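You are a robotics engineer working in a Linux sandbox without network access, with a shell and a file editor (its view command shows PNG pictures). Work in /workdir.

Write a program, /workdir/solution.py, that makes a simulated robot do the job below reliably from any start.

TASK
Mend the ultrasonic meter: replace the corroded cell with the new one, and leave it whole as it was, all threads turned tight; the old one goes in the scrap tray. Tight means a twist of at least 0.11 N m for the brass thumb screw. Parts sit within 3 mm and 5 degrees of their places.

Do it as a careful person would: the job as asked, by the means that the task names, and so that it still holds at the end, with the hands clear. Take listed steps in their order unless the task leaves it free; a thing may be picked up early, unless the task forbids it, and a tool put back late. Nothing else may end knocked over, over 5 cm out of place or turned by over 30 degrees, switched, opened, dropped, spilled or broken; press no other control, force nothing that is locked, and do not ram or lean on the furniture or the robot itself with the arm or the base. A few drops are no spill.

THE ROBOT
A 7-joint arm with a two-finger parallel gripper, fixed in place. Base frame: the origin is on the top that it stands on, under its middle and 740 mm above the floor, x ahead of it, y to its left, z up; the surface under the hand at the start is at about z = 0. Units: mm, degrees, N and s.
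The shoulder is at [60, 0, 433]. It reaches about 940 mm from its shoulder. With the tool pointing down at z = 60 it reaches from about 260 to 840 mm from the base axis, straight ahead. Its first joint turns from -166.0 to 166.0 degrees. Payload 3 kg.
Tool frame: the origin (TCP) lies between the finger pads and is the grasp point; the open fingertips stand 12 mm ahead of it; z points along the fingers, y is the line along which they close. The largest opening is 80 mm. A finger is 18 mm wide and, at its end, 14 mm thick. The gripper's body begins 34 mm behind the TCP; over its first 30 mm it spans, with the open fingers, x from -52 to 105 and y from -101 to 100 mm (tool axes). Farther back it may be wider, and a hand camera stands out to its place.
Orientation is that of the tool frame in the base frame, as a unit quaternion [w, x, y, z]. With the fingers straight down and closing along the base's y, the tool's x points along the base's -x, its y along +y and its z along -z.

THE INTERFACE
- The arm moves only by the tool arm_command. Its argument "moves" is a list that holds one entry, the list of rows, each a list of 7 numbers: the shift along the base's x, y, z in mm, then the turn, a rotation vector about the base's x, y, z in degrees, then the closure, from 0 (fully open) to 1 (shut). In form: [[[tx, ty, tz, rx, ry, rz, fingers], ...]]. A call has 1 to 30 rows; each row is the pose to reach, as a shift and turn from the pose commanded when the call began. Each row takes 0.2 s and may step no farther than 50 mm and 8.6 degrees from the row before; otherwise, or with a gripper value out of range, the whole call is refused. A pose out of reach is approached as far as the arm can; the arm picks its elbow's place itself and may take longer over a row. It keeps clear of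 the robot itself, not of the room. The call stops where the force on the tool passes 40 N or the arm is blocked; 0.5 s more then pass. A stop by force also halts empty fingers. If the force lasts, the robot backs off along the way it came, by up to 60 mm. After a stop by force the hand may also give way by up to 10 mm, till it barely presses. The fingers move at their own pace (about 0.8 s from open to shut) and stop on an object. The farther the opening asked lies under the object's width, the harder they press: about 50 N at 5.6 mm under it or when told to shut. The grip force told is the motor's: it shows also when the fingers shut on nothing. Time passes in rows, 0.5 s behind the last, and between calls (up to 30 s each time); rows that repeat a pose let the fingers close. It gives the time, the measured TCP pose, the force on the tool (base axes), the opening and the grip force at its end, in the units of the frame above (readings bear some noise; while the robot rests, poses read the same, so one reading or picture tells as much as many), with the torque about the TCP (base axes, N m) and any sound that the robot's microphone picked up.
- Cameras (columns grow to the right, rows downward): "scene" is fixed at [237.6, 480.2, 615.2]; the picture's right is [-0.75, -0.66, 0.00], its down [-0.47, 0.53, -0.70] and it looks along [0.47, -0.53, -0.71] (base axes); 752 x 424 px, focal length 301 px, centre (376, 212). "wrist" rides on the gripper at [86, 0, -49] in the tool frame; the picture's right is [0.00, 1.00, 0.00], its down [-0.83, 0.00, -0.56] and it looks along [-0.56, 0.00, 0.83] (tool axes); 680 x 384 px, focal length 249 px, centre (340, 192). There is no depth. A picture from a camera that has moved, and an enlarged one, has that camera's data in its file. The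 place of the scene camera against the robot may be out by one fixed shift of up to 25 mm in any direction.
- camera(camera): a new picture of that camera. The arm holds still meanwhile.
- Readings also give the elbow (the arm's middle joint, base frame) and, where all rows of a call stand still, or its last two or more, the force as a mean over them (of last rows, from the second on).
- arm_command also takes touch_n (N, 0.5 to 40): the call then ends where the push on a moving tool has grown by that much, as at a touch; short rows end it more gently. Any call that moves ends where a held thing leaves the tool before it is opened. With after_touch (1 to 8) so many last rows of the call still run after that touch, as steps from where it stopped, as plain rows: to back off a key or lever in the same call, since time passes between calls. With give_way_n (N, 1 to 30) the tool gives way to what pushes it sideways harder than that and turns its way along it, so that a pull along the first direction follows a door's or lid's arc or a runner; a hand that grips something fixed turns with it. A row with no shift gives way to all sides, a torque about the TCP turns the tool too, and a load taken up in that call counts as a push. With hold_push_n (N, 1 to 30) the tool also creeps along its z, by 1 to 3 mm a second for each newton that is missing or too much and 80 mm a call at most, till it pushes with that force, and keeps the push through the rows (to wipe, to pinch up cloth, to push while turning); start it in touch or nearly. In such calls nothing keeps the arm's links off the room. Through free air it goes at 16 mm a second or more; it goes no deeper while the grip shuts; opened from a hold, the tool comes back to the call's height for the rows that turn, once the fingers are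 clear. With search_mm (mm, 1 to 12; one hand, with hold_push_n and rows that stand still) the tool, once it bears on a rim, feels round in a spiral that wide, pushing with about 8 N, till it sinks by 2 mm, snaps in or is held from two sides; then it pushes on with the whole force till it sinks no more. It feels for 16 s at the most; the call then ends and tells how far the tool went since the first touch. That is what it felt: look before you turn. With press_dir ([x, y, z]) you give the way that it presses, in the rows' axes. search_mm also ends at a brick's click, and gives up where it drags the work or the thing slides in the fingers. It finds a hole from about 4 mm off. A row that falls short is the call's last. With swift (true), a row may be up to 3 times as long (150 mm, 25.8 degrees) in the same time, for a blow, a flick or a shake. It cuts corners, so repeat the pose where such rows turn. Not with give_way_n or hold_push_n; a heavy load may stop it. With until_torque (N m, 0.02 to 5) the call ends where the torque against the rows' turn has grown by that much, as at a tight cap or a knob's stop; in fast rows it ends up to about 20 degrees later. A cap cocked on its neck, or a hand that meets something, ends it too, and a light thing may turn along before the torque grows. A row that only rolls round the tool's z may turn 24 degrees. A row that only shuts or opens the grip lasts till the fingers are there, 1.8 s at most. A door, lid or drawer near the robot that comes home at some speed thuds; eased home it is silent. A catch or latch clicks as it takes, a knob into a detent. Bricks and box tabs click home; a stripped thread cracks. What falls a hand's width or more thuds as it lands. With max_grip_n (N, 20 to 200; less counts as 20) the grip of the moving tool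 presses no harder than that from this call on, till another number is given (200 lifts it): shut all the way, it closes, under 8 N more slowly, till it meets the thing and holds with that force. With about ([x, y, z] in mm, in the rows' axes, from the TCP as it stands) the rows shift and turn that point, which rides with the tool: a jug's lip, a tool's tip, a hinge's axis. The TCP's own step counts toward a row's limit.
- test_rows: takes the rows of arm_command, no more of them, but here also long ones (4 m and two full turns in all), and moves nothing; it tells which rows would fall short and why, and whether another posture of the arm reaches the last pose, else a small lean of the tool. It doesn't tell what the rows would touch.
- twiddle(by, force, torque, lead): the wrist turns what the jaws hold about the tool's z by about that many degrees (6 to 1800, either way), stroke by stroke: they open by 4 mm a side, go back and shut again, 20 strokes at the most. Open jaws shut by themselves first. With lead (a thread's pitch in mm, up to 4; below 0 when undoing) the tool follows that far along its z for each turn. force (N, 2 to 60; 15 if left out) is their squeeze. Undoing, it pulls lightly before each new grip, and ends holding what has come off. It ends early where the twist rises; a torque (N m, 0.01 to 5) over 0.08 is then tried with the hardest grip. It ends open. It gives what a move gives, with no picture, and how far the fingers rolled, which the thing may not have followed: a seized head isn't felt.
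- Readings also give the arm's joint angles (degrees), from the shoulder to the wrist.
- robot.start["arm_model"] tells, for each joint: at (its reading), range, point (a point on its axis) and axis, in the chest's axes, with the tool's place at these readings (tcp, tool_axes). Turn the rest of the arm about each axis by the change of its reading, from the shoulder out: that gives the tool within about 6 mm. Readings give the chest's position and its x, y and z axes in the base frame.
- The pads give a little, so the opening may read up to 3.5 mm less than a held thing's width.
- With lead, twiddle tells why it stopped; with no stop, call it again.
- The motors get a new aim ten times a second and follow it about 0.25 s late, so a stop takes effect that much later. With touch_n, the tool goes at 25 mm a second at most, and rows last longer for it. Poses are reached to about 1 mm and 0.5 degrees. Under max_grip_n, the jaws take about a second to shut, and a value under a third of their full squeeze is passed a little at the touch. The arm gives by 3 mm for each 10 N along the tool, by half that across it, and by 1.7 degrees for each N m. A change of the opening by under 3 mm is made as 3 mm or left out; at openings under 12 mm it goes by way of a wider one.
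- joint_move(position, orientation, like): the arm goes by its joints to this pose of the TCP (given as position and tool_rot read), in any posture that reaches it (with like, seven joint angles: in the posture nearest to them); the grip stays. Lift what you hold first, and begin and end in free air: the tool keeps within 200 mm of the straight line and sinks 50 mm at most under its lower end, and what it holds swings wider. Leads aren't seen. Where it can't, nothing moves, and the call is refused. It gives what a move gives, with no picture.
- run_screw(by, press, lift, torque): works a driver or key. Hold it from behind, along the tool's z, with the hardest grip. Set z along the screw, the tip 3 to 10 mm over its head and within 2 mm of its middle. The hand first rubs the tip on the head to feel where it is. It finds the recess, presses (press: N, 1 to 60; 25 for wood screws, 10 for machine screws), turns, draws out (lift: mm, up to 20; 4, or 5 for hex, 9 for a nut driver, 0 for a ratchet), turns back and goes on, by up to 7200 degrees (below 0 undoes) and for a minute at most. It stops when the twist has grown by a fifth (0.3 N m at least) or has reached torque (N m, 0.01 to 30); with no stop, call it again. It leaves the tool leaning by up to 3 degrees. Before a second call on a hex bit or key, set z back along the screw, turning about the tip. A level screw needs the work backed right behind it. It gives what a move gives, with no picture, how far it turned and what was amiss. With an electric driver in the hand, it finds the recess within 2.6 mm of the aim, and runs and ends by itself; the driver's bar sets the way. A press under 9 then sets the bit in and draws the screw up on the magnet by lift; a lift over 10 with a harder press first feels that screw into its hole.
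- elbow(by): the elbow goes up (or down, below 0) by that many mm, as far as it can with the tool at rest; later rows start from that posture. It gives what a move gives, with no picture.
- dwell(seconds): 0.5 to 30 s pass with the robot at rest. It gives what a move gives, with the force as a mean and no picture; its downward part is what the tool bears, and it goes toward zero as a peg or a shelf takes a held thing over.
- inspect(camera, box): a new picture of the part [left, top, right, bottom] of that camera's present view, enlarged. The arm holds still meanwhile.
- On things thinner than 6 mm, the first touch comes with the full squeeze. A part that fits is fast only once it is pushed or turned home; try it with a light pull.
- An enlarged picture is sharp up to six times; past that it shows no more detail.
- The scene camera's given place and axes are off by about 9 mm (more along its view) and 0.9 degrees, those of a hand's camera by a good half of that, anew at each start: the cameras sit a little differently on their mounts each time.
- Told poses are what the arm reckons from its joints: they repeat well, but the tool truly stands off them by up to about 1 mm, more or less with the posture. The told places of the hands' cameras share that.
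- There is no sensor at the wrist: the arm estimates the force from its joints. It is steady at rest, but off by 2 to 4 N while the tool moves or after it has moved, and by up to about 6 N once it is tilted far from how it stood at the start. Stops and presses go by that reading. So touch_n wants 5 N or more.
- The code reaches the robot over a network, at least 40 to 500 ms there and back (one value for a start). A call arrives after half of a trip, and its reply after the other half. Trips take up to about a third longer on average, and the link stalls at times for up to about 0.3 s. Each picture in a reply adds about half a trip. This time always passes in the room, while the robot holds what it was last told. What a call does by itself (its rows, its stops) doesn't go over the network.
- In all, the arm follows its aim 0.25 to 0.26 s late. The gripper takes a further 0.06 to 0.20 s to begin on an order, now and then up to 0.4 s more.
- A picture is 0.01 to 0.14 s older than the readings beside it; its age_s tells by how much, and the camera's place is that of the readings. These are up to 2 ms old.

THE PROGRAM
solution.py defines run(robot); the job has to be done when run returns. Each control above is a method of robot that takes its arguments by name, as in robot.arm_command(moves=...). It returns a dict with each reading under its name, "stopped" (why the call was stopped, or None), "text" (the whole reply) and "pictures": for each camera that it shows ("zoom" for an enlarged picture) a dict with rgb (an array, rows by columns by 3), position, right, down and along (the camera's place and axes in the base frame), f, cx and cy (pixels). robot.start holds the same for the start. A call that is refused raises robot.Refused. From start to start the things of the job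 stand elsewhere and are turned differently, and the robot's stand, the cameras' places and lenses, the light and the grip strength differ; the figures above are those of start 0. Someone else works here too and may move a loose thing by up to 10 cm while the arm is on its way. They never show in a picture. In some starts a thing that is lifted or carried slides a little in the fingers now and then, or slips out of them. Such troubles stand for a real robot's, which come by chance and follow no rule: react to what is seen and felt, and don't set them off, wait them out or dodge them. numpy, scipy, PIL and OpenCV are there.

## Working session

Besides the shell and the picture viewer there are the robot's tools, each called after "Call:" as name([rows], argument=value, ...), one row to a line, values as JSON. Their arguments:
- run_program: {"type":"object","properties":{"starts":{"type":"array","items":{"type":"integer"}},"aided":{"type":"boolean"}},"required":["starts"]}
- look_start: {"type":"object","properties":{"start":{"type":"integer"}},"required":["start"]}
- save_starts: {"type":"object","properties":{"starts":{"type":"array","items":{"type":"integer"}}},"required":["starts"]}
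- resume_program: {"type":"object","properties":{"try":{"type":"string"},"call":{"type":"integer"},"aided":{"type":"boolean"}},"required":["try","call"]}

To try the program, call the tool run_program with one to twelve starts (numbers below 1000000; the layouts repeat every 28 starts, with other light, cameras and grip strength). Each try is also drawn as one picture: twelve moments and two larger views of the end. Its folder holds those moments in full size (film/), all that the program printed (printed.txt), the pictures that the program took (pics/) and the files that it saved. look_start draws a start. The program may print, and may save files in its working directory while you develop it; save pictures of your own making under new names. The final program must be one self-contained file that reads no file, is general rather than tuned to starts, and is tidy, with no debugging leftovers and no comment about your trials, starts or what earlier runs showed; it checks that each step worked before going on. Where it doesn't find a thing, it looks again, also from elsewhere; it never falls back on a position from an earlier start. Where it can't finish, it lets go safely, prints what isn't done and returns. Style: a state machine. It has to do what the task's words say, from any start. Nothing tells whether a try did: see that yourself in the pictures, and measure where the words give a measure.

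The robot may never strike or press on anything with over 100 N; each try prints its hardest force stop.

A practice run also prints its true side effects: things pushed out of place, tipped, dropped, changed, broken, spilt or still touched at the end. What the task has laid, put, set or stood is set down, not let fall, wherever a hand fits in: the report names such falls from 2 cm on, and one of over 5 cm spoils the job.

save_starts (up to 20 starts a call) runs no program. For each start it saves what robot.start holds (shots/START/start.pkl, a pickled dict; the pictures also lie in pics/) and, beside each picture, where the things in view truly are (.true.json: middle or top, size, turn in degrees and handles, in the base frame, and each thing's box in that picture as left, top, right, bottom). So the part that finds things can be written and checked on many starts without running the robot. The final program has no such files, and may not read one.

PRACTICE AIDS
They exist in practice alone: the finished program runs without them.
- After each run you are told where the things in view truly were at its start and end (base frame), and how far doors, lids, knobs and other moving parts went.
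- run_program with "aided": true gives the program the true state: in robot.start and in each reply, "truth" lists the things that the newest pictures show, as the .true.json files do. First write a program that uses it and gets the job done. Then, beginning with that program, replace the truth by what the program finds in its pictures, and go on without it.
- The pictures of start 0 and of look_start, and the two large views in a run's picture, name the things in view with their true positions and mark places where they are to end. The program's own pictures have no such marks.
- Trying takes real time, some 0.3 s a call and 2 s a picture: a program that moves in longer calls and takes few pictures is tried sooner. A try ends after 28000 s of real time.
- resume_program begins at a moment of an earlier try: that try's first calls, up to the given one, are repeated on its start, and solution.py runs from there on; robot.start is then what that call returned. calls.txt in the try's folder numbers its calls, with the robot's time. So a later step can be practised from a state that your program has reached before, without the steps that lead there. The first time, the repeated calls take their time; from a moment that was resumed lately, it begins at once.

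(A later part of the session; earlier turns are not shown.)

```bash
cd /workdir && sed -n 296,364p src/e_job.py; cat src/d_arm.py
```

```text
            raise Blocked(stopped)

    def screw_is_held(self):
        """Try the screw between the fingers with a light pull."""
        arm = self.arm
        arm.shut(200)
        start = arm.aim
        held = arm.feel(raised(start, 3.5), 8, step=1.2) > 1.8
        self.note("pull", rise=arm.pose[2, 3] - start[2, 3], force=arm.force, grip=arm.reading["gripper_force"])
        arm.open(28)
        arm.move(start)
        return held

    def leave_screw(self, end, state):
        self.screws[end] = state
        self.note("screw", state=state)
        self.arm.move(raised(self.arm.pose, 28))
        return "choose_step"

    def undo_screw(self):
        end = next(end for end, state in self.screws.items() if state != "loose")
        fresh = self.screws[end] == "tight"
        self.reach_screw(end, 0 if fresh else THREAD_PITCH * THREAD_ANGLE / 360, 70)
        self.screws[end] = "started"
        for _ in range(int(THREAD_ANGLE / STROKE) if fresh else 0):
            self.stroke(1, 200)
        for _ in range(12):
            self.stroke(1, 200)
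            if not self.screw_is_held():
                return self.leave_screw(end, "loose")
        raise Blocked("a screw does not come off its thread")

    def start_screw(self):
        end = next(end for end, state in self.screws.items() if state == "loose")
        self.reach_screw(end, THREAD_PITCH * THREAD_ANGLE / 360, -165)
        self.stroke(-1, 20)
        for _ in range(3):
            self.stroke(-1, 20)
            if self.screw_is_held():
                return self.leave_screw(end, "started")
        self.cover_state = "astray"
        raise Blocked("a screw does not take its thread")

    def tighten_screw(self):
        arm = self.arm
        end = next(end for end, state in reversed(self.screws.items()) if state == "started")
        strokes = int(THREAD_ANGLE / STROKE) - 2
        self.reach_screw(end, THREAD_PITCH * strokes * STROKE / 360, -165)
        for _ in range(strokes):
            self.stroke(-1, 20)
        for torque in TIGHT_TORQUES:
            arm.move(self.screw_pose(end, 0.3, -100))
            words = arm.twiddle(by=720, force=15, torque=torque, lead=THREAD_PITCH)
            self.note("screw", torque=torque, words=words.split("chest axes")[1].split("\n", 1)[1:])
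            if "rose to the torque" in words:
                arm.shut(200)
                arm.move(arm.aim @ motion(rz=10))
                arm.open(30)
                return self.leave_screw(end, "tight")
        raise Blocked("a screw does not come tight")

    # ------------------------------------------------------------ the cover

    def measure_cover(self):
        """Look closely at the lying cover; gives whether it was made out."""
        guess = self.things["cover"]
        cover = fit_cover(self.close_look(guess, COVER_BOX, 10), guess, (5, 4, 4, 4, 5, 4))
        self.note("seen", cover=cover)
        if cover is not None:


# ---------------------------------------------------------------- the arm

class Blocked(Exception):
    """The arm met something, or found no way."""


class Dropped(Exception):
    """The held thing has left the fingers; the arguments are its name and the pose from which it fell."""


class Unfinished(Exception):
    """The job can't be carried on."""


def azimuth(pose):
    return heading(place(pose)[:2] - SHOULDER)


def wrist_angle(tool):
    """About where the arm's last joint stands at that tool pose."""
    return wrap(azimuth(tool) - yaw_of(tool) + 225.0) - 45.0


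def tool_at(point, wrist):
    """The tool pointing down at a point, with the last joint at about that angle."""
    return level(*point, heading(np.asarray(point)[:2] - SHOULDER) + 180.0 - wrist) @ DOWN


def wrist_frame(tool):
    """A frame on the tool's axis at the height of the wrist, with x away from the shoulder and z up the tool."""
    up, outward = -tool[:3, 2], np.append(place(tool)[:2] - SHOULDER, 0.0)
    left = unit(np.cross(up, outward))
    frame = np.eye(4)
    frame[:3] = np.stack([np.cross(left, up), left, up, place(tool) + WRIST_BEHIND * up], 1)
    return frame


def reachable(tool):
    wrist = apply(wrist_frame(tool), (-WRIST_INWARD, 0, 0))
    return (np.linalg.norm(wrist - (*SHOULDER, SHOULDER_Z)) < WRIST_REACH
            and np.linalg.norm(place(tool)[:2] - SHOULDER) > 250
            and WRIST_ANGLES[0] <= wrist_angle(tool) <= WRIST_ANGLES[1])


def wrist_strain(tool):
    """A cost for turning the last joint far from the middle of its range."""
    off = abs(wrist_angle(tool) + 50)
    return off / 100 + max(off - 140, 0) / 4


def wrist_solids(tool):
    frame = wrist_frame(tool)
    return [(frame, box) for box in WRIST_BOXES]


def hand_solids(tool, opening, narrowest=None):
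    return [(tool, box) for box in HAND_BOXES + finger_boxes(opening, narrowest)] + wrist_solids(tool)


def straight_way(start, end, step, turn=8.0):
    """Poses from start (left out) to end; the hand rolls the way round that its last joint allows."""
    roll = wrap(azimuth(end) - azimuth(start)) - (wrist_angle(end) - wrist_angle(start))
    if abs(wrap(yaw_of(end) - yaw_of(start))) < 20:
        roll = wrap(roll)
    lean = rotation_between(start, motion(rz=-roll) @ end)
    count = max(1, int(np.ceil(max(distance(start, end) / step, np.hypot(roll, np.linalg.norm(lean)) / turn))))
    shift_and_lean, spin = np.append(place(end) - place(start), lean), np.array([0, 0, 0, 0, 0, roll])
    return [stepped(stepped(start, share * shift_and_lean), share * spin) for share in np.arange(1, count + 1) / count]


@dataclass
class Load:
    """What the hand holds: its name, its width between the pads, and its pose in the tool frame."""
    name: str
    width: float
    pose: np.ndarray


class Arm:
    """The robot's controls in terms of tool poses, with the newest readings."""

    def __init__(self, robot):
        self.robot = robot
        self.reading = robot.start
        self.aim = self.pose  # the commanded pose, from which rows count
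        self.closure = 0.0
        self.load = None
        self.lens = robot.start["pictures"]["wrist"]
        self.mount = inverse(self.pose) @ told_pose(self.lens)
        self.mount_error = np.zeros(6)
        self.cast = None

    @property
    def pose(self):
        w, x, y, z = self.reading["tool_rot"]
        pose = np.eye(4)
        pose[:3, :3], pose[:3, 3] = Rotation.from_quat([x, y, z, w]).as_matrix(), self.reading["position"]
        return pose

    @property
    def width(self):
        return self.reading["grip_width"]

    @property
    def force(self):
        return np.array(self.reading["wrist_force"], float)

    @property
    def held(self):
        """The pose of the held thing."""
        return self.pose @ self.load.pose

    def bringing(self, pose):
        """The tool pose that brings the held thing to a pose."""
        return pose @ inverse(self.load.pose)

    def holds(self, width):
        return self.reading["gripper_force"] > 3 and -4.5 < self.width - width < 3

    def solids(self, tool, opening=None):
        solids = hand_solids(tool, self.width if opening is None else opening)
        return solids + [(tool @ self.load.pose, SHAPES[self.load.name][0])] if self.load else solids

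    def rows(self, rows, **options):
        """Run rows; gives why they were stopped, or None."""
        self.reading = self.robot.arm_command(moves=[[[float(value) for value in row] for row in rows]], **options)
        self.closure, aim = rows[-1][6], stepped(self.aim, rows[-1][:6])
        if self.reading["stopped"] or distance(aim, self.pose) > 10:
            self.aim = self.pose
        elif distance(aim, self.pose) < 1.5 and np.any(rows[-1][:6]):
            self.aim = stepped(aim, 0.25 * step_between(aim, self.pose))
        else:
            self.aim = aim
        if self.load and not self.holds(self.load.width):
            dropped, self.load = Dropped(self.load.name, self.held), None
            raise dropped
        return self.reading["stopped"]

    def follow(self, poses, **options):
        """Go through closely spaced poses; gives why the arm stopped short, or None."""
        while poses:
            rows = []
            while poses and len(rows) < 29 and np.linalg.norm(rotation_between(self.aim, poses[0])) < 165:
                rows.append([*step_between(self.aim, poses[0]), self.closure])
                poses = poses[1:]
            stopped = self.rows(rows + rows[-1:], **options)
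            if stopped:
                return stopped
        return None

    def move(self, *corners, step=40.0):
        """Go through free air by way of the corners."""
        starts = (self.aim,) + corners[:-1]
        stopped = self.follow([pose for a, b in zip(starts, corners) for pose in straight_way(a, b, step)])
        if stopped and distance(self.pose, corners[-1]) > 3:
            raise Blocked(stopped)

    def feel(self, goal, force, step=4.0, **options):
        """Go slowly toward a pose until the push has grown by that force; gives the mm that are left."""
        self.follow(straight_way(self.aim, goal, step), touch_n=force, **options)
        return distance(self.pose, goal)

    def open(self, opening):
        self.load = None
        if abs(self.width - opening) > 1.5 or self.reading["gripper_force"] > 3:
            self.rows([[0, 0, 0, 0, 0, 0, 1 - opening / 80]])

    def shut(self, force):
        self.rows([[0, 0, 0, 0, 0, 0, 1.0]], max_grip_n=force)

    def twiddle(self, **arguments):
        """Let the wrist turn a screw; gives the reply's words."""
        self.reading = self.robot.twiddle(**arguments)
        self.closure, self.aim = 1 - self.width / 80, self.pose
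        return self.reading["text"]

    def _view(self, picture):
        fingers = [(self.pose, grown(box, 1.0)) for box in finger_boxes(self.width)]
        return View(picture, self.mount_error, self.cast, fingers)

    def look(self):
        """A picture of the bench; what the hand holds counts as being in the way."""
        view = self._view(self.robot.camera(camera="wrist")["pictures"]["wrist"])
        if self.load:
            view.blockers.append((self.held, grown(SHAPES[self.load.name][0], 3)))
        return view

    def look_at(self, points):
        """An enlarged picture that takes in those points."""
        whole = View(self.lens)
        pixels = whole.project(points, self.pose @ self.mount @ motion(*self.mount_error))
        low, high = np.clip(pixels.min(0), 0, whole.size), np.clip(pixels.max(0), 0, whole.size)
        size = whole.size * np.clip(((high - low) / whole.size).max(), 0.2, 1.0)
        corner = np.clip((low + high - size) / 2, 0, whole.size - size)
        box = [int(value) for value in (*corner, *(corner + size))]
        return self._view(self.robot.inspect(camera="wrist", box=box)["pictures"]["zoom"])
```

```bash
cd /workdir && cat src/a_geom.py src/b_view.py
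```

```text
"""Change the cell of the ultrasonic meter.

A state machine: find the meter, calibrate the hand camera on its display, undo the thumb screws,
lift the cover off with the screws hanging in it, put the old cell in the scrap tray, press the new
one in with its red end at the red post, put the cover back and tighten the screws.

Units are mm, degrees and N. Poses are 4x4 matrices. The meter's frame lies on the table under the
middle of the cover, with x toward the red post and y toward the display.
"""
import itertools
from collections import Counter
from contextlib import suppress
from dataclasses import dataclass
from functools import cache

import cv2
import numpy as np
from scipy import ndimage
from scipy.optimize import least_squares
from scipy.spatial.transform import Rotation

# ---------------------------------------------------------------- sizes of the parts

DECK_Z = 78.0
SCREW_X = 44.0
HEAD_RADIUS, HEAD_HEIGHT = 9.0, 15.0
THREAD_PITCH, THREAD_ANGLE = 0.7, 2200.0
COVER_LENGTH, COVER_WIDTH, COVER_HEIGHT = 111.0, 45.0, 28.0
CELL_RADIUS, CELL_RIM_RADIUS = 9.0, 8.8
CELL_BACK, CELL_BAND, CELL_FRONT = -24.35, 16.1, 23.55
CELL_LENGTH, CELL_SEAT_Z = 50.0, 91.0
SLEEVE_HUES, SLEEVE_XS, BAND_XS = {"old cell": "brown", "new cell": "green"}, range(-20, 13, 4), (18, 20, 22)
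LCD = (-3.5, 45.5, 35.4, 58.9)
LCD_Z = 84.3
TRAY_LENGTH, TRAY_WIDTH, TRAY_HEIGHT, TRAY_FLOOR = 140.0, 100.0, 30.0, 4.0
LEAFLET_WIDTH, LEAFLET_HEIGHT, LEAFLET_LEAN, LEAFLET_DEPTH = 420.0, 265.0, 125.0, 195.0

# Boxes are (x0, x1, y0, y1, z0, z1).
METER_BODY = (-57, 57, -24, 68, 0, LCD_Z)
METER_PLATE = (-104, 104, -28, 76, 0, 11)
METER_PARTS = [(-57, 57, -24, 68, 0, DECK_Z), (-57, 57, 28, 68, DECK_Z, LCD_Z),  # case, display
               (-65, 65, -1, 51, 0, 58), (-79, 79, 10, 40, 20, 52), METER_PLATE]  # clamp, pipe
CELL_HOLDER = [(-31, -25.5, -16, 16, DECK_Z, 100), (25.5, 31, -16, 16, DECK_Z, 100),  # posts
               (-23, -17, -13, 13, DECK_Z, 96), (17, 23, -13, 13, DECK_Z, 96)]  # clips
SCREW_STAND = [(168, 250, 98, 126, 0, 43), (155, 265, 98, 126, 0, 8)]
PEG_STRIP = [(150, 342, -14, 17, 0, 4)] + [(x - 3, x + 3, y - 1.5, y + 1.5, 0, 13)
                                           for x in (180, 220, 270, 310) for y in (-9.5, 12.5)]
COVER_BOX = (-COVER_LENGTH / 2, COVER_LENGTH / 2, -COVER_WIDTH / 2, COVER_WIDTH / 2, 0, COVER_HEIGHT)
HEAD_BOXES = [(x - 11, x + 11, -11, 11, COVER_HEIGHT, COVER_HEIGHT + 21) for x in (-SCREW_X, SCREW_X)]
CELL_BOX = (-26, 26, -9, 9, -9, 9)
TRAY_PARTS = [(-72, -61, -52, 52, 0, 32), (61, 72, -52, 52, 0, 32), (-72, 72, -52, -41, 0, 32),
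              (-72, 72, 41, 52, 0, 32), (-72, 72, -52, 52, 0, TRAY_FLOOR)]
SHAPES = {"cover": [COVER_BOX] + HEAD_BOXES, "old cell": [CELL_BOX], "new cell": [CELL_BOX], "scrap tray": TRAY_PARTS}

# The robot: its slab and mast in the base frame, its hand in the tool frame.
SHOULDER, SHOULDER_Z = np.array([60.0, 0.0]), 433.0
WRIST_BEHIND, WRIST_INWARD, WRIST_REACH = 207.0, 88.0, 695.0
WRIST_ANGLES = (-223.0, 130.0)
ROBOT_STAND = [(-230, 145, -115, 220, 0, 102), (-200, -130, 145, 215, 0, 900)]
TABLE = (-2000, 2000, -2000, 2000, -100, 0)
FINGERTIP = 12.0
HAND_BOXES = [(-24, 24, -101, 101, -105, -34), (-53, -24, -17, 17, -88, -45),
              (70, 106, -16, 16, -88, -42), (24, 70, -7, 7, -100, -65), (-45, 45, -90, 85, -160, -105)]
WRIST_BOXES = [(-120, 46, -48, 56, -52, 82), (-136, -40, -48, 130, -36, 82)]


def finger_boxes(opening, narrowest=None):
    """The two fingers; with narrowest, all the room that they pass through while they close that far."""
    inner, outer = (opening if narrowest is None else narrowest) / 2, opening / 2
    return [(-9, 9, *sorted((side * inner, side * (outer + thickness))), top, tip)
            for side in (-1, 1) for thickness, top, tip in ((14, -8, FINGERTIP), (19, -16, -8), (25, -34, -16))]


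# ---------------------------------------------------------------- poses

DOWN = np.diag([1.0, -1.0, -1.0, 1.0])  # frame @ DOWN is the tool pointing down, its camera on the frame's +x side


def wrap(angle):
    return (angle + 180.0) % 360.0 - 180.0


def unit(vector):
    return vector / np.linalg.norm(vector, axis=-1, keepdims=True)


def heading(vector):
    return float(np.degrees(np.arctan2(vector[1], vector[0])))


def motion(x=0.0, y=0.0, z=0.0, rx=0.0, ry=0.0, rz=0.0):
    """The pose of a shift and a rotation vector."""
    pose = np.eye(4)
    pose[:3, :3] = cv2.Rodrigues(np.radians([rx, ry, rz]).astype(float))[0]
    pose[:3, 3] = x, y, z
    return pose


def level(x, y, z, yaw):
    return motion(x, y, z, rz=yaw)


def raised(pose, height):
    return motion(z=height) @ pose


def inverse(pose):
    return np.linalg.inv(pose)


def apply(pose, points):
    return np.asarray(points, float) @ pose[:3, :3].T + pose[:3, 3]


def place(pose):
    return pose[:3, 3]


def yaw_of(pose):
    return heading(pose[:3, 0])


def tilt_of(pose):
    return float(np.degrees(np.arccos(np.clip(abs(pose[2, 2]), 0, 1))))


def rotation_between(start, end):
    return Rotation.from_matrix(end[:3, :3] @ start[:3, :3].T).as_rotvec(degrees=True)


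def stepped(pose, step):
    """A pose after a shift and a turn about its own origin, both in the base's axes."""
    after = motion(0, 0, 0, *step[3:6]) @ pose
    after[:3, 3] = place(pose) + step[:3]
    return after


def step_between(start, end):
    return np.concatenate([place(end) - place(start), rotation_between(start, end)])


def distance(a, b):
    return float(np.linalg.norm(place(a) - place(b)))


def grown(box, margin):
    return tuple(np.array(box) + margin * np.array([-1, 1, -1, 1, -1, 1]))


def pack(solids):
    """Turn (pose, box) pairs into arrays of middles, axes and half sizes."""
    poses, boxes = np.array([pose for pose, _ in solids]), np.array([box for _, box in solids], float)
    middles = (poses[:, :3, :3] @ (boxes[:, ::2] + boxes[:, 1::2])[..., None] / 2)[..., 0] + poses[:, :3, 3]
    return middles, poses[:, :3, :3].transpose(0, 2, 1), (boxes[:, 1::2] - boxes[:, ::2]) / 2


def gap(first, second):
    """The least gap between two packs of boxes, by separating axes; below 0 where they overlap."""
    (middle_a, axes_a, half_a), (middle_b, axes_b, half_b) = first, second
    pairs = len(middle_a), len(middle_b)
    crossed = np.cross(axes_a[:, None, :, None], axes_b[None, :, None]).reshape(*pairs, 9, 3)
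    ways = np.concatenate([np.broadcast_to(axes_a[:, None], (*pairs, 3, 3)),
                           np.broadcast_to(axes_b[None], (*pairs, 3, 3)), unit(crossed + 1e-9)], 2)
    apart = np.abs(ways @ (middle_b[None] - middle_a[:, None])[..., None])[..., 0]
    apart -= np.abs(ways @ (axes_a * half_a[..., None]).transpose(0, 2, 1)[:, None]).sum(-1)
    apart -= np.abs(ways @ (axes_b * half_b[..., None]).transpose(0, 2, 1)[None]).sum(-1)
    return float(apart.max(-1).min())


def hidden_by(box, eye, points):
    """Which points the box hides from the eye; all are given in the box's frame."""
    ray = points - eye
    ray = np.where(np.abs(ray) < 1e-9, 1e-9, ray)
    a, b = (np.array(box[::2]) - eye) / ray, (np.array(box[1::2]) - eye) / ray
    enter, leave = np.minimum(a, b).max(-1), np.maximum(a, b).min(-1)
    return (enter < leave) & (leave > 0) & (enter < 0.995)


def ring(x, radius, count=48):
    """A circle about the x axis."""
    angles = np.linspace(0, 2 * np.pi, count, endpoint=False)
    return np.stack([np.full(count, x), radius * np.cos(angles), radius * np.sin(angles)], 1)


def grid(*axes):
    return np.array(list(itertools.product(*axes)), float)


def corners_of(box):
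    return grid(box[:2], box[2:4], box[4:])


def misfit(box, a, b):
    """How far apart a box's corners lie at two poses, at most."""
    return float(np.linalg.norm(apply(a, corners_of(box)) - apply(b, corners_of(box)), axis=1).max())


# ---------------------------------------------------------------- pictures

def told_pose(picture):
    """The camera's pose as the robot tells it: x to the right, y down, z along the view."""
    left, _, right = np.linalg.svd(np.array([picture["right"], picture["down"], picture["along"]], float).T)
    pose = np.eye(4)
    pose[:3, :3], pose[:3, 3] = left @ right, picture["position"]
    return pose


def colour_cast(rgb):
    """The tint of the picture's grey things, as a gain for each channel."""
    pixels = rgb[::4, ::4].reshape(-1, 3).astype(float)
    pixels = pixels[(pixels.min(1) > 35) & (pixels.max(1) < 245)]
    if len(pixels) < 50:
        return np.ones(3)
    return np.median(pixels / pixels.mean(1, keepdims=True), 0)


class View:
    """A picture with its camera. The blockers are (pose, box) pairs that may hide things in it."""

    def __init__(self, picture, mount_error=np.zeros(6), cast=None, blockers=()):
        self.told = told_pose(picture)
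        self.pose = self.told @ motion(*mount_error)
        self.f = picture["f"]
        self.centre = np.array([picture["cx"], picture["cy"]]) - 0.5
        self.rgb = np.asarray(picture["rgb"])
        self.size = np.array(self.rgb.shape[1::-1])
        self.cast = colour_cast(self.rgb) if cast is None else cast
        self.colour = (self.rgb / self.cast).astype(np.float32)
        self.grey = self.colour.mean(2)
        self.blockers = list(blockers)
        self.hue_map = cache(self._hue_map)

    def project(self, points, pose=None):
        pose = self.pose if pose is None else pose
        local = (np.asarray(points, float) - place(pose)) @ pose[:3, :3]
        return self.centre + self.f * local[..., :2] / np.maximum(local[..., 2:], 1.0)

    def ray(self, pixel):
        return unit(self.pose[:3, :3] @ np.append((np.asarray(pixel) - self.centre) / self.f, 1.0))

    def on_plane(self, pixel, z):
        """Where the pixel's ray meets that height, or None."""
        ray = self.ray(pixel)
        return None if ray[2] > -0.1 else place(self.pose) + ray * (z - self.pose[2, 3]) / ray[2]

    def scale(self, point):
        """Pixels per mm at that point."""
        return self.f / max((point - place(self.pose)) @ self.pose[:3, 2], 1.0)

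    def within(self, pixels, border=2.0):
        return ((pixels >= border) & (pixels <= self.size - 1 - border)).all(-1)

    def sees(self, points, blockers=()):
        seen = self.within(self.project(points))
        for pose, box in self.blockers + list(blockers):
            into = inverse(pose)
            seen &= ~hidden_by(box, apply(into, place(self.pose)), apply(into, points))
        return seen

    def unblocked(self, border=0):
        """The pixels that lie more than border pixels from the blockers and the picture's edge."""
        mask = np.ones(self.grey.shape, np.uint8)
        for pose, box in self.blockers:
            outline = cv2.convexHull(self.project(apply(pose, corners_of(box))).astype(np.int32))
            cv2.fillConvexPoly(mask, outline, 0)
        return cv2.erode(mask, np.ones((2 * border + 1,) * 2, np.uint8), borderValue=0) > 0

    @staticmethod
    def sample(image, pixels):
        coordinates = [pixels[..., 1], pixels[..., 0]]
        if image.ndim == 2:
            return ndimage.map_coordinates(image, coordinates, order=1, mode="nearest")
        return np.stack([View.sample(image[..., i], pixels) for i in range(image.shape[2])], -1)

    def _hue_map(self, name, blur=0.7):
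        """How red, green, brown, pale green or brass-coloured each pixel is; grey gives 0 or less."""
        r, g, b = cv2.split(cv2.GaussianBlur(self.colour, (0, 0), blur))
        total = r + g + b + 25.0
        if name == "red":
            return (r - g - np.abs(g - b)) / total
        if name == "green":
            return (g - np.maximum(r, b)) / total
        if name == "brown":
            return 2.1 * (g - b - np.maximum(0.14 * (r - g), 2 * (g - r))) / total
        if name == "pale green":
            return (2 * g - r - b) / total
        return (g - b - 0.8 * np.abs(0.78 * r - g)) / total


def blobs(mask, least_area, close=0):
    """The pixels (column, row) of each patch of a mask, the largest first."""
    mask = mask.astype(np.uint8)
    joined = cv2.morphologyEx(mask, cv2.MORPH_CLOSE, np.ones((close, close), np.uint8)) if close > 1 else mask
    _, labels, stats, _ = cv2.connectedComponentsWithStats(joined)
    found = []
    for label in np.argsort(-stats[1:, cv2.CC_STAT_AREA]) + 1:
        x, y, w, h, area = stats[label]
        if area < least_area:
            break
        rows, columns = np.nonzero(labels[y:y + h, x:x + w] == label)
        found.append(np.stack([columns + x, rows + y], 1).astype(float))
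    return found


def trace(view, points, tangents, reach, dark_line=False):
    """Look across a predicted outline, up to reach mm to each side, for its edge or dark line.

    Gives the pixels found, the normals in the picture, and which points gave a result.
    """
    pixels = view.project(points)
    along = unit(view.project(points + 0.1 * tangents) - pixels + 1e-12)
    normals = along[:, ::-1] * (-1, 1)
    scale = view.scale(points.mean(0))
    half = int(np.clip(reach * scale, 3, 60)) + 2
    offsets = np.arange(-half, half + 0.1, 0.5)
    spread = np.linspace(-1, 1, 5) * np.clip(0.7 * scale, 1.0, 4.0)
    probes = (pixels[:, None, None] + offsets[:, None, None] * normals[:, None, None]
              + spread[:, None] * along[:, None, None])
    if dark_line:
        profile = view.sample(view.grey, probes).mean(2)
        width = 2 * np.clip(0.45 * scale, 1.0, 3.0)
        strength = ndimage.gaussian_filter1d(profile, width, 1, order=2, mode="nearest") * width ** 2
    else:
        profile = view.sample(view.colour, probes).mean(2)
        slope = ndimage.gaussian_filter1d(profile, 2.2, 1, order=1, mode="nearest")
        strength = np.linalg.norm(slope, axis=2) * 2.2
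    peaks = (strength[:, 1:-1] >= strength[:, :-2]) & (strength[:, 1:-1] > strength[:, 2:])
    merit = np.sqrt(np.maximum(strength[:, 1:-1], 0)) * np.exp(-0.7 * (offsets[1:-1] / half) ** 2) * peaks
    best, each = merit.argmax(1) + 1, np.arange(len(points))
    before, at, after = (strength[each, best + i] for i in (-1, 0, 1))
    offset = offsets[best] + 0.25 * (before - after) / np.minimum(before - 2 * at + after, -1e-6)
    found = pixels + np.clip(offset, -half, half)[:, None] * normals
    return found, normals, (merit.max(1) > 0) & (at > 3.0) & view.within(found, 3)


def fit_outline(views, outline, pose, slack, reaches, dark_line=False):
    """Move a pose, by about the six values of slack, until its outline lies on the pictures' edges.

    outline(view, pose) gives the visible points and their tangents in the thing's own frame.
    Returns the pose and the share of the outline that was found where it should be.
    """
    slack, change, share = np.array(slack, float), np.zeros(6), 0.0
    for reach in reaches:
        now, matches, wanted = pose @ motion(*change), [], 0
        for view in views:
            points, tangents = outline(view, now)
            if len(points) < 4:
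                continue
            found, normals, good = trace(view, apply(now, points), tangents @ now[:3, :3].T, reach, dark_line)
            tolerance = max(0.15 * reach * view.scale(place(now)), 0.5)
            matches.append((view, points[good], found[good], normals[good], tolerance))
            wanted += len(points)
        if sum(len(match[1]) for match in matches) < 8:
            return now, 0.0

        def misses(values):
            moved = pose @ motion(*values)
            return np.concatenate([((view.project(apply(moved, points)) - found) * normals).sum(1) / tolerance
                                   for view, points, found, normals, tolerance in matches])

        def cost(values):
            miss = misses(values)
            return np.concatenate([np.sign(miss) * np.sqrt(np.log1p(miss ** 2)), values / slack])

        change = least_squares(cost, change, x_scale=slack, max_nfev=25).x
        share = float((np.abs(misses(change)) < 2.5).sum() / wanted)
    return pose @ motion(*change), share


def fit_hulls(parts, pose, slack):
    """Move a pose until bodies fill patches of pixels. parts holds (view, body's points, pixels).

    Returns the pose and the typical miss in mm.
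    """
    directions = ring(0, 1, 32)[:, 1:]
    slack, terms = np.array(slack, float), []
    for view, points, pixels in parts:
        extent = pixels @ directions.T
        columns, rows = pixels[extent.argmax(0)].astype(int).T
        uncut = view.unblocked(2)[rows, columns]
        terms.append((view, points, directions[uncut], extent.max(0)[uncut] + 0.5, view.scale(place(pose))))

    def misses(values):
        moved = pose @ motion(*values)
        return np.concatenate([((view.project(apply(moved, points)) @ ways.T).max(0) - extent) / scale
                               for view, points, ways, extent, scale in terms])

    def cost(values):
        miss = misses(values) / 0.7
        return np.concatenate([np.sign(miss) * np.sqrt(2 * np.sqrt(1 + miss ** 2) - 2), values / slack])

    change = least_squares(cost, np.zeros(6), x_scale=slack, max_nfev=40).x
    miss = np.abs(misses(change))
    return pose @ motion(*change), float(np.percentile(miss, 70)) if len(miss) > 8 else np.inf
```

```bash
cd /workdir && cat src/c_find.py src/z_dev.py; cat show.sh build.sh
```

```text
# ---------------------------------------------------------------- finding the meter

def meter_pattern():
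    """Points on and round the shut meter, each with its brightness from 0 to 1."""
    top = DECK_Z + COVER_HEIGHT
    groups = [(grid((-24, -12, 0, 12, 24), (-15, 0, 15), [top]), 1.0),
              (grid((-50, 50), (-17, 17), [top]), 1.0),
              (grid((-46, -30, -14), (34, 48, 62), [LCD_Z + 0.5]), 0.9),
              (grid((6, 21, 36), (42, 53), [LCD_Z + 0.5]), 0.7),
              (grid((-92, 92), (0, 16, 32, 48), [12]), 0.2),
              (grid((-75, 75), (-18, 66), [12]), 0.2),
              (grid((-45, -22, 0, 22, 45), (-24.5, 68.5), [68]), 0.0),
              (grid((-57.5, 57.5), (-12, 10, 32, 54), [68]), 0.0),
              (grid((-125, 125), (-20, 25, 70), [0]), 0.5),
              (grid((-70, 0, 70), (-55, 100), [0]), 0.5)]
    return np.vstack([points for points, _ in groups]), np.concatenate([np.full(len(p), v) for p, v in groups])


def brass_spots(view, z):
    """The middles of brass patches that could be screw heads at that height, as (pixel, point)."""
    spots = []
    for pixels in blobs(view.hue_map("brass") > 0.075, 3, close=3)[:60]:
        pixel = (pixels.min(0) + pixels.max(0)) / 2
        point = view.on_plane(pixel, z)
        if point is not None and 40 < len(pixels) / view.scale(point) ** 2 < 900:
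            spots.append((pixel, point))
    return spots


def find_meter(view):
    """Rough poses of the meter as (score, pose), the likeliest first."""
    points, shades = meter_pattern()
    head_z = DECK_Z + COVER_HEIGHT + 9
    brightness = np.log(cv2.GaussianBlur(view.grey, (0, 0), 0.8) + 12)
    brass = cv2.dilate(view.hue_map("brass"), np.ones((3, 3), np.uint8))
    solids = [METER_BODY, (*COVER_BOX[:4], DECK_Z, DECK_Z + COVER_HEIGHT - 0.5)]
    results = []
    for _, head in brass_spots(view, head_z):
        if not 250 < np.linalg.norm(head[:2] - SHOULDER) < 850:
            continue
        poses = np.array([level(head[0], head[1], 0, yaw) @ motion(x=end * SCREW_X)
                          for yaw in range(0, 360, 3) for end in (-1, 1)])
        turns, origins = poses[:, :3, :3], poses[:, None, :3, 3]
        eyes = (place(view.pose) - origins) @ turns
        world = points @ turns.transpose(0, 2, 1) + origins
        pixels = view.project(world)
        seen = view.sees(world)
        for box in solids:
            seen &= ~hidden_by(box, eyes, points)
        count = np.maximum(seen.sum(1, keepdims=True), 1)
        values = view.sample(brightness, pixels)
        a = (values - (values * seen).sum(1, keepdims=True) / count) * seen
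        b = (shades - (shades * seen).sum(1, keepdims=True) / count) * seen
        match = (a * b).sum(1) / np.sqrt((a * a).sum(1) * (b * b).sum(1) + 1e-6)
        heads = view.project(grid((-SCREW_X, SCREW_X), [0], [head_z]) @ turns.transpose(0, 2, 1) + origins)
        both = np.where(view.within(heads), np.clip(view.sample(brass, heads) / 0.1, 0, 1), 0.3).min(1)
        score = match * np.minimum(count[:, 0] / 40, 1) + 0.3 * both
        results.append((float(score.max()), poses[score.argmax()]))
    return sorted(results, key=lambda result: -result[0])


def lcd_outline(view, pose):
    x0, x1, y0, y1 = LCD
    long_sides = grid(np.linspace(x0 + 4, x1 - 4, 12), (y0, y1), [LCD_Z])
    short_sides = grid((x0, x1), np.linspace(y0 + 3.5, y1 - 3.5, 8), [LCD_Z])
    points = np.vstack([long_sides, short_sides])
    tangents = np.repeat([[1.0, 0, 0], [0, 1.0, 0]], [len(long_sides), len(short_sides)], 0)
    seen = view.sees(apply(pose, points))
    return points[seen], tangents[seen]


def match_lcd(view, meter, span, yaws):
    """Slide the meter's pose, by up to span mm and the given turns, until its LCD lies on the pale green patch."""
    x0, x1, y0, y1 = LCD
    step, rim = 0.5, 5.0
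    xs, ys = np.arange(x0 - rim, x1 + rim, step), np.arange(y0 - rim, y1 + rim, step)
    inside = np.maximum.outer(np.maximum(y0 - ys, ys - y1), np.maximum(x0 - xs, xs - x1)) < 0
    template = cv2.GaussianBlur(inside.astype(np.float32), (0, 0), 1.5)
    tint = np.clip(view.hue_map("pale green", 1.5), 0, 0.06)
    pad = int(span / step)
    wide_x, wide_y = np.meshgrid(*(v[0] + step * np.arange(-pad, len(v) + pad) for v in (xs, ys)))
    plane = np.stack([wide_x, wide_y, np.full(wide_x.shape, LCD_Z)], -1)
    middle = motion((x0 + x1) / 2, (y0 + y1) / 2)
    best = (-1.0, meter)
    for yaw in yaws:
        pose = meter @ middle @ motion(rz=yaw) @ inverse(middle)
        patch = view.sample(tint, view.project(apply(pose, plane)))
        _, score, _, (column, row) = cv2.minMaxLoc(cv2.matchTemplate(patch, template, cv2.TM_CCOEFF_NORMED))
        if score > best[0]:
            best = (score, pose @ motion((column - pad) * step, (row - pad) * step))
    return best[1]


def calibrate(sightings, meter):
    """Solve for the camera's mount error and the meter's pose from (view, fitted meter pose) pairs.

    Each view may also be off by a little of its own, as the arm's reckoning is.
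    """
    traces = []
    for view, pose in sightings:
        points, tangents = lcd_outline(view, pose)
        found, normals, good = trace(view, apply(pose, points), tangents @ pose[:3, :3].T, 0.8, dark_line=True)
        traces.append((view, points[good], found[good], normals[good]))
    arm_slack = np.tile([0.35] * 3 + [0.06] * 3, len(traces))

    def meter_at(values):
        return level(*(place(meter)[:2] + values[6:8]), values[8], yaw_of(meter) + values[9])

    def cost(values):
        mount, pose = motion(*values[:6]), meter_at(values)
        terms = [values[:6] / [5, 5, 7, 0.7, 0.7, 0.7], values[8:9] / 0.3, values[10:] / arm_slack]
        for (view, points, found, normals), own in zip(traces, values[10:].reshape(-1, 6)):
            pixels = view.project(apply(pose, points), view.told @ motion(*own) @ mount)
            miss = ((pixels - found) * normals).sum(1) / 0.5
            terms.append(np.sign(miss) * np.sqrt(2 * np.sqrt(1 + miss ** 2) - 2))
        return np.concatenate(terms)

    values = least_squares(cost, np.zeros(10 + len(arm_slack)), max_nfev=60).x
    return values[:6], meter_at(values), float(np.abs(values[10:] / arm_slack).max())


# ---------------------------------------------------------------- finding the loose things

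def find_leaflet(views, meter):
    """The pose of the middle of the leaflet's foot, with y toward its back, or None."""
    half = LEAFLET_WIDTH / 2
    slope = unit(np.array([0, LEAFLET_LEAN, LEAFLET_HEIGHT]))
    foot = grid(np.linspace(-half + 8, half - 8, 28), [0], [0])
    rise = np.linspace(15, 150, 7)[:, None] * slope
    edge = np.vstack([foot, rise + (half, 0, 0), rise - (half, 0, 0)])
    inward = np.vstack([np.tile(slope * 1.3, (len(foot), 1)), np.repeat([[-1, 0, 0], [1, 0, 0]], len(rise), 0)])
    outward = -inward * (1, 1.7, 0)
    images = [np.log(cv2.GaussianBlur(view.grey, (0, 0), 0.8) + 12) for view in views]
    solids = [(meter, (*METER_BODY[:5], 125))]

    def scores(guesses):
        poses = np.array([meter @ level(x, y, 0, yaw) for x, y, yaw in guesses])
        inner, outer = ((edge + 4.5 * way) @ poses[:, :3, :3].transpose(0, 2, 1) + poses[:, None, :3, 3]
                        for way in (inward, outward))
        total, count = np.zeros(inner.shape[:2]), np.zeros(inner.shape[:2])
        for view, image in zip(views, images):
            seen = view.sees(inner, solids)
            step = view.sample(image, view.project(inner)) - view.sample(image, view.project(outer))
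            total += np.clip(step / 0.25, -0.5, 1) * seen
            count += seen
        return (total / np.maximum(count, 1)).mean(1)

    def best_of(xs, ys, yaws):
        guesses = grid(xs, ys, yaws)
        score = np.concatenate([scores(part) for part in np.array_split(guesses, len(guesses) // 1500 + 1)])
        return guesses[score.argmax()], score.max()

    (x, y, yaw), _ = best_of(range(-240, 241, 120), range(90, 380, 4), np.arange(-24, 24.1, 1.5))
    shifts = np.arange(-160, 161, 4)
    score, x, y, yaw = max((s, *guess) for guess, s in (
        best_of([x + shift], y + shift * np.tan(np.radians(yaw)) + np.arange(-6, 7, 2), yaw + np.arange(-2, 2.1, 0.5))
        for shift in shifts))
    return meter @ level(x, y, 0, yaw) if score > 0.4 else None


def leaflet_solids():
    """The leaflet's leaning face and what stands behind it, with a margin, in the leaflet's frame."""
    half, slant = LEAFLET_WIDTH / 2 + 8, np.hypot(LEAFLET_LEAN, LEAFLET_HEIGHT)
    face = motion(rx=-np.degrees(np.arctan2(LEAFLET_LEAN, LEAFLET_HEIGHT)))
    return [(face, (-half, half, -5, 20, 0, slant + 8)),
            (np.eye(4), (-half, half, LEAFLET_LEAN * 0.7, LEAFLET_DEPTH + 10, 0, LEAFLET_HEIGHT * 0.7))]


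def shows_leaflet(view, pixel, leaflet):
    """Whether that pixel looks at the leaflet's face, where cells and screws are drawn."""
    if leaflet is None:
        return False
    eye, ray = apply(inverse(leaflet), place(view.pose)), view.ray(pixel) @ leaflet[:3, :3]
    normal = np.array([0, -LEAFLET_HEIGHT, LEAFLET_LEAN])
    if ray @ normal >= 0:
        return False
    x, _, z = eye - ray * (eye @ normal) / (ray @ normal)
    return abs(x) < LEAFLET_WIDTH / 2 + 5 and 12 < z < LEAFLET_HEIGHT + 15


def tray_body():
    corners = [(sx * (TRAY_LENGTH / 2 - inset), sy * (TRAY_WIDTH / 2 - inset), z)
               for inset, z in ((14, TRAY_HEIGHT - 1), (20, 1)) for sx in (-1, 1) for sy in (-1, 1)]
    return np.vstack([ring(0, 14, 16)[:, [1, 2, 0]] + corner for corner in corners])


def find_tray(view):
    """The pose of the red tray, or None."""
    fits = []
    for pixels in blobs((view.hue_map("red") > 0.09) & view.unblocked(), 150, close=5)[:4]:
        rim = [view.on_plane(pixel, TRAY_HEIGHT * 0.7) for pixel in cv2.convexHull(pixels.astype(np.float32))[:, 0]]
        if any(point is None for point in rim):
            continue
        (x, y), sides, angle = cv2.minAreaRect(np.array([point[:2] for point in rim], np.float32))
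        if min(sides) > 70 and 110 < max(sides) < 200:
            fits += [fit_hulls([(view, tray_body(), pixels)], level(x, y, 0, angle + turn), (50, 50, .01, .01, .01, 30))
                     for turn in (0, 90)]
    pose, miss = min(fits, key=lambda fit: fit[1], default=(None, np.inf))
    return pose if miss < 6 else None


def cell_outline(view, pose):
    """The cell's two long sides, the rims of its ends and the edge of its red band, as far as they show."""
    eye = apply(inverse(pose), place(view.pose))
    toward, spread = np.arctan2(eye[2], eye[1]), np.arccos(min(CELL_RADIUS / np.hypot(*eye[1:]), 1.0))
    points, tangents = [], []
    for angle, x in itertools.product((toward - spread, toward + spread), np.linspace(-22, 21, 14)):
        points.append((x, CELL_RADIUS * np.cos(angle), CELL_RADIUS * np.sin(angle)))
        tangents.append((1.0, 0.0, 0.0))
    for x, radius, far_side in ((CELL_BACK, CELL_RIM_RADIUS, eye[0] < CELL_BACK), (CELL_BAND, CELL_RADIUS, False),
                                (CELL_FRONT, CELL_RIM_RADIUS, eye[0] > CELL_FRONT)):
        for angle in toward + np.pi * far_side + np.linspace(-1.1, 1.1, 11):
            points.append((x, radius * np.cos(angle), radius * np.sin(angle)))
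            tangents.append((0.0, -np.sin(angle), np.cos(angle)))
    seen = view.sees(apply(pose, points))
    return np.array(points)[seen], np.array(tangents)[seen]


def sleeve_patches(view, name):
    """The patches that have the hue of that cell's sleeve."""
    scale = view.f / max(view.pose[2, 3], 100.0)
    sleeve = (view.hue_map(SLEEVE_HUES[name]) > 0.06) & view.unblocked()
    return blobs(sleeve, max(100 * scale ** 2, 10), close=int(np.clip(4 * scale, 3, 25)))[:8]


def fit_sleeve(view, pixels, guess, slack):
    """Move a cell's pose until the part of its sleeve that faces the camera fills the patch."""
    eye, band = apply(inverse(guess), place(view.pose)), ring(CELL_BAND, CELL_RADIUS)
    sleeve = np.vstack([ring(CELL_BACK, CELL_RADIUS), band[band[:, 1:] @ eye[1:] > 0]])
    return fit_hulls([(view, sleeve, pixels)], guess, slack)


def hue_on_cell(view, hue, pose, xs):
    """How strongly a cell at that pose shows a hue, at those places along its axis."""
    _, y, z = apply(inverse(pose), place(view.pose))
    x, angle = grid(xs, np.arctan2(z, y) + np.linspace(-0.7, 0.7, 5)).T
    points = apply(pose, np.stack([x, CELL_RADIUS * np.cos(angle), CELL_RADIUS * np.sin(angle)], 1))
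    return float(np.percentile(view.sample(view.hue_map(hue), view.project(points)), 70))


def resting_places(view, pixel, meter):
    """Where a cell seen at that pixel may lie: on the meter's top, and on its plate or else the table."""
    def above(box, z):
        point = view.on_plane(pixel, z)
        x, y, _ = apply(inverse(meter), point)
        return [point] if box[0] < x < box[1] and box[2] < y < box[3] else []

    on_table = view.on_plane(pixel, CELL_RADIUS + 2)
    if on_table is None:
        return []
    return above(METER_BODY, CELL_SEAT_Z) + (above(METER_PLATE, METER_PLATE[5] + CELL_RADIUS) or [on_table])


def cell_guesses(view, name, meter, leaflet):
    """Rough poses for that cell: in the holder, and wherever a patch has the hue and shape of its sleeve."""
    guesses = [meter @ motion(z=CELL_SEAT_Z, rz=turn) for turn in (0, 180)]
    for pixels in sleeve_patches(view, name):
        middle = (pixels.min(0) + pixels.max(0)) / 2
        for point in [] if shows_leaflet(view, middle, leaflet) else resting_places(view, middle, meter):
            if np.linalg.norm(point - place(meter)) < 520 and 120 < len(pixels) / view.scale(point) ** 2 < 1500:
                fits = [fit_sleeve(view, pixels, level(*point, yaw) @ motion(x=4), (20, 20, 0.3, .01, 0.3, 40))
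                        for yaw in range(0, 360, 60)]
                guesses += [pose for pose, miss in sorted(fits, key=lambda fit: fit[1])[:4] if miss < 4]
    return guesses


def find_cell(view, name, meter, leaflet):
    """The pose of a lying cell, with x toward its red end, or None."""
    fits = []
    for guess in cell_guesses(view, name, meter, leaflet):
        if view.sees(place(guess)):
            pose, share = fit_outline([view], cell_outline, guess, (4, 4, 1, .01, 2, 8), (3, 1.5, 1))
            red, sleeve = hue_on_cell(view, "red", pose, BAND_XS), hue_on_cell(view, SLEEVE_HUES[name], pose, SLEEVE_XS)
            if share > 0.55 and red > 0.1 and sleeve > 0.05:
                fits.append((share + red, pose))
    return max(fits, key=lambda fit: fit[0], default=(0, None))[1]


def fit_held_cell(view, name, guess):
    """The pose of the cell in the fingers, where it may have slid and tipped; None if it isn't made out."""
    slack = (10, 0.7, 5, .01, 12, 0.7)
    middle, reach = view.project(place(guess)), 25 * view.scale(place(guess))
    starts = [guess] + [fit_sleeve(view, pixels, guess, slack)[0] for pixels in sleeve_patches(view, name)
                        if np.linalg.norm(pixels.mean(0) - middle) < reach]
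    pose, share = max((fit_outline([view], cell_outline, start, slack, (2, 1, 0.6)) for start in starts),
                      key=lambda fit: fit[1])
    return pose if share > 0.6 else None


def cover_outline(view, pose):
    """The edges of the cover that face the camera and aren't hidden by the screws' heads."""
    eye = apply(inverse(pose), place(view.pose))
    limits = np.reshape(COVER_BOX, (3, 2))
    faces = np.stack([eye < limits[:, 0] - 3, eye > limits[:, 1] + 3], 1)
    points, tangents = [], []
    for axis, a, b in ((0, 1, 2), (1, 0, 2), (2, 0, 1)):
        for i, j in itertools.product((0, 1), repeat=2):
            if faces[a, i] or faces[b, j]:
                edge = np.zeros(((16, 12, 6)[axis], 3))
                edge[:, axis] = np.linspace(limits[axis, 0] + 3, limits[axis, 1] - 3, len(edge))
                edge[:, a], edge[:, b] = limits[a, i], limits[b, j]
                points.append(edge)
                tangents.append(np.tile(np.eye(3)[axis], (len(edge), 1)))
    points, tangents = np.vstack(points), np.vstack(tangents)
    seen = view.sees(apply(pose, points), [(pose, box) for box in HEAD_BOXES])
    return points[seen], tangents[seen]


def fit_cover(view, guess, slack):
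    """The pose of the cover near a guess, from which it may have slid and tipped; None if it isn't made out."""
    best = (None, 0.55)
    for x, z, pitch in sorted(grid((0, -7, 7), (0, -6, 6), (0, -9, 9)), key=lambda start: np.abs(start).sum()):
        fit = fit_outline([view], cover_outline, guess @ motion(x, 0, z, ry=pitch), slack, (5, 2.5, 1, 0.6))
        best = max(best, fit, key=lambda fit: fit[1])
        if best[1] > 0.8:
            break
    return best[0]


def find_cover(view, last):
    """The pose of the cover, found by its two screw heads and turned about as it last was, or None."""
    head_z = COVER_HEIGHT + 11
    eye, fits = place(view.pose), []
    spots = [view.on_plane((pixels.min(0) + pixels.max(0)) / 2, 0)
             for pixels in blobs(view.hue_map("brass") > 0.075, 12, close=3)[:8]]
    for a, b in itertools.combinations([spot for spot in spots if spot is not None], 2):
        middle = eye + ((a + b) / 2 - eye) * 2 * SCREW_X / max(np.linalg.norm(a - b), 1.0)
        if not -20 < middle[2] - head_z < 125:
            continue
        yaw, pixel = yaw_of(last) + wrap(2 * (heading(b - a) - yaw_of(last))) / 2, view.project(middle)
        flat = [(level(*view.on_plane(pixel, z + head_z)[:2], z, yaw), (6, 6, 0.2, 0.2, 0.2, 5), 0.05)
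                for z in (0, DECK_Z, LCD_Z) if abs(middle[2] - head_z - z) < 20]
        tipped = [(level(*middle, yaw) @ motion(rx=roll) @ motion(z=-head_z), (6, 6, 6, 6, 5, 5), 0)
                  for roll in (0, -18, 18)]
        for guess, slack, favour in flat + tipped:
            pose, share = fit_outline([view], cover_outline, guess, slack, (6, 3, 1.5, 1))
            heads = apply(pose, (0, 0, head_z))
            if np.linalg.norm(view.project(heads) - pixel) < 7 * view.scale(heads) and abs(heads - middle)[2] < 20:
                fits.append((pose, share + favour))
    pose, share = max(fits, key=lambda fit: fit[1], default=(None, 0))
    return pose if share > 0.55 else None


# ================================================================ DEV ONLY
import pickle as _pk, time as _time, traceback as _tb
_REC, _LOG, _EVENTS = [], [], []
_TRUTH = {}
def _log(*a): _LOG.append(' '.join(str(x) for x in a))
def _fmt(v):
    if isinstance(v, np.ndarray) and v.shape == (4, 4):
        return '(%.1f %.1f %.1f y%.1f p%.1f r%.1f)' % (*v[:3, 3], yaw_of(v), np.degrees(np.arcsin(np.clip(v[2, 0], -1, 1))), np.degrees(np.arcsin(np.clip(v[2, 1], -1, 1))))
    if isinstance(v, np.ndarray): return str(np.round(v, 2).tolist())
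    if isinstance(v, float): return '%.2f' % v
    return str(v)
def _truth(names):
    return ' | '.join('%s %s y%s t%s' % (t['name'][-9:], t.get('centre', t.get('top')), t['yaw'], t.get('tilt')) for t in _TRUTH.values() if any(n in t['name'] for n in names))
def _note(self, tag, **k):
    names = [n for key in list(k) + [tag] for n in {'meter': ['cover'], 'cover': ['cover'], 'cell': ['new cell' if self.old_binned else 'corroded'], 'new': ['new cell'], 'old': ['corroded'], 'tray': ['tray'], 'leaflet': ['leaf'], 'screw': ['screw']}.get(key, [])]
    _log('%6.1f %s' % (self.arm.reading['time'], tag), ' '.join('%s=%s' % (a, _fmt(b)) for a, b in k.items()), ('  TRUE ' + _truth(names)) if _TRUTH and names else '')
    if tag == 'held' and k.get('guess') is not None:
        m = k.get('cell', k.get('cover'))
        if m is None: _EVENTS.append('held-unseen')
        elif distance(m, k['guess']) > 3: _EVENTS.append('slid%.0f' % distance(m, k['guess']))
Job.note = _note
class _Spy:
    def __init__(s, r): s.r = r; s.start = r.start; s.Refused = r.Refused; s.n = 0; s.last = r.start; s.state = ''
    def __getattr__(s, name):
        f = getattr(s.r, name)
        def call(**k):
            load = _JOBS[0].arm.load if _JOBS else None
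            if name == 'arm_command' and load and _FAULTS.get(load.name):
                rows = k['moves'][0]; left = _FAULTS[load.name]
                if left[0] < len(rows) - 1:
                    n = left.pop(0); _EVENTS.append('[drop %s]' % load.name); o = 1 - (load.width + 6) / 80
                    k = dict(moves=[[r if i < n else r[:6] + [o] for i, r in enumerate(rows[:n + 3])]], **({'touch_n': k['touch_n']} if 'touch_n' in k else {}))
                    d = f(**k); s.n += 1; _log('     DROP', load.name, d['position'])
                    k = dict(moves=[[[0, 0, 0, 0, 0, 0, o]] * 2]); d = f(**k); s.n += 1; d['stopped'] = 'dev drop'; d['gripper_force'] = 0; s.last = d
                    return d
                left[0] -= len(rows) - 1
            d = f(**k); s.n += 1
            ts = d.get('truth') or []
            if any('screw' in t['name'] for t in ts):
                for key in [key for key in _TRUTH if 'screw' in key]: del _TRUTH[key]
            for i, t in enumerate(ts): _TRUTH[t['name'] + (str(i) if 'screw' in t['name'] else '')] = t
            if 'position' in d: s.last = d
            if name in ('camera', 'inspect'):
                p = list(d['pictures'].values())[0]
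                _REC.append(dict(n=s.n, state=s.state, kind=name, cam=k['camera'], pic={a: b for a, b in p.items() if a != 'rgb'}, truth=d.get('truth'),
                                 reading={a: b for a, b in s.last.items() if a not in ('pictures', 'truth', 'text', 'arm_model')}))
            elif 'position' in d:
                if d.get('stopped') or d.get('sound') or _VERBOSE:
                    _log('     #%d %s t%.1f p%s F%s w%s g%s J7 %.0f %s %s' % (s.n, name, d['time'], d['position'], d['wrist_force'], d['grip_width'], d['gripper_force'], d['joint angles'][6], (d['stopped'] or '')[:70], d.get('sound') or ''))
            return d
        return call
_VERBOSE = False
_JOBS, _FAULTS, _PRESET = [], {}, None
_SHORT = {'locate_meter': 'L', 'survey': 'S', 'undo_screw': 'u', 'fetch_cover': 'fC', 'park_cover': 'pC', 'pull_old_cell': 'pull', 'bin_old_cell': 'bin', 'check_tray': 'ct',
          'fetch_cell': 'fc', 'insert_cell': 'ins', 'check_cell': 'cc', 'seat_cover': 'sC', 'start_screw': 's', 'tighten_screw': 't', 'withdraw': 'W', 'back_off': 'BACK'}
_run = run
def run(robot):
    spy = _Spy(robot)
    jobs = _JOBS
    if _PRESET:
        spy.start = dict(robot.start, pictures=spy.camera(camera='wrist')['pictures'])
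        init = Job.__init__
        def preset(self, r):
            init(self, r); P = {k: np.array(v) for k, v in _PRESET.items()}
            self.set_meter(P['meter']); self.leaflet = P['leaflet']; self.arm.mount_error = P['mount']; self.arm.cast = P['cast']
            self.things.update({'scrap tray': P['tray'], 'new cell': P['cell']}); self.screws = {1: 'loose', -1: 'loose'}; self.surveyed = True
            self.arm.closure = 1 - self.arm.width / 80
        Job.__init__ = preset; Job.locate_meter = lambda self: 'choose_step'
    for name, f in list(vars(Job).items()):
        if callable(f) and f.__code__.co_argcount == 1 and not name.startswith('_') and name in _STATES:
            def wrap_(f, name):
                def g(self):
                    if not jobs: jobs.append(self)
                    spy.state = name; _EVENTS.append(_SHORT.get(name, name))
                    _log('%6.1f == %s (call %d)' % (self.arm.reading['time'], name, spy.n))
                    try: return f(self)
                    except Exception as e:
                        _EVENTS.append('!%s(%s)' % (type(e).__name__, str(e.args[0] if e.args else '')[:60]))
                        _log('       !! %s %s at %s' % (type(e).__name__, e.args[:1], [x.name + ':' + str(x.lineno) for x in _tb.extract_tb(e.__traceback__)][1:])); raise
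                return g
            setattr(Job, name, wrap_(f, name))
    try: _run(spy)
    finally:
        j = jobs[0]
        j.note('end', meter=j.meter)
        open('log.txt', 'w').write('\n'.join(_LOG) + '\n'); print(' '.join(_EVENTS))
        _pk.dump(dict(rec=_REC, mount=j.arm.mount_error, cast=j.arm.cast, meter=j.meter, leaflet=j.leaflet, things=j.things, truth=_TRUTH), open('rec.pkl', 'wb'))
_STATES = [s for s in STATES if s != "choose_step"]
#!/bin/bash
# show.sh run start...
r=$1; shift
for s in "$@"; do echo "######## $s"; grep -v ' lcd \| pull rise\|screw   ' runs/${r}_start$s/log.txt | cut -c1-${W:-230}; done
#!/bin/bash
# build.sh [dev]
cd /workdir
cat src/a_geom.py src/b_view.py src/c_find.py src/d_arm.py src/e_job.py > solution.py
if [ "$1" = dev ]; then cat src/z_dev.py >> solution.py; [ -n "$2" ] && echo "$2" >> solution.py; fi
python3 -c "import ast;ast.parse(open('solution.py').read())" && wc -l solution.py
```

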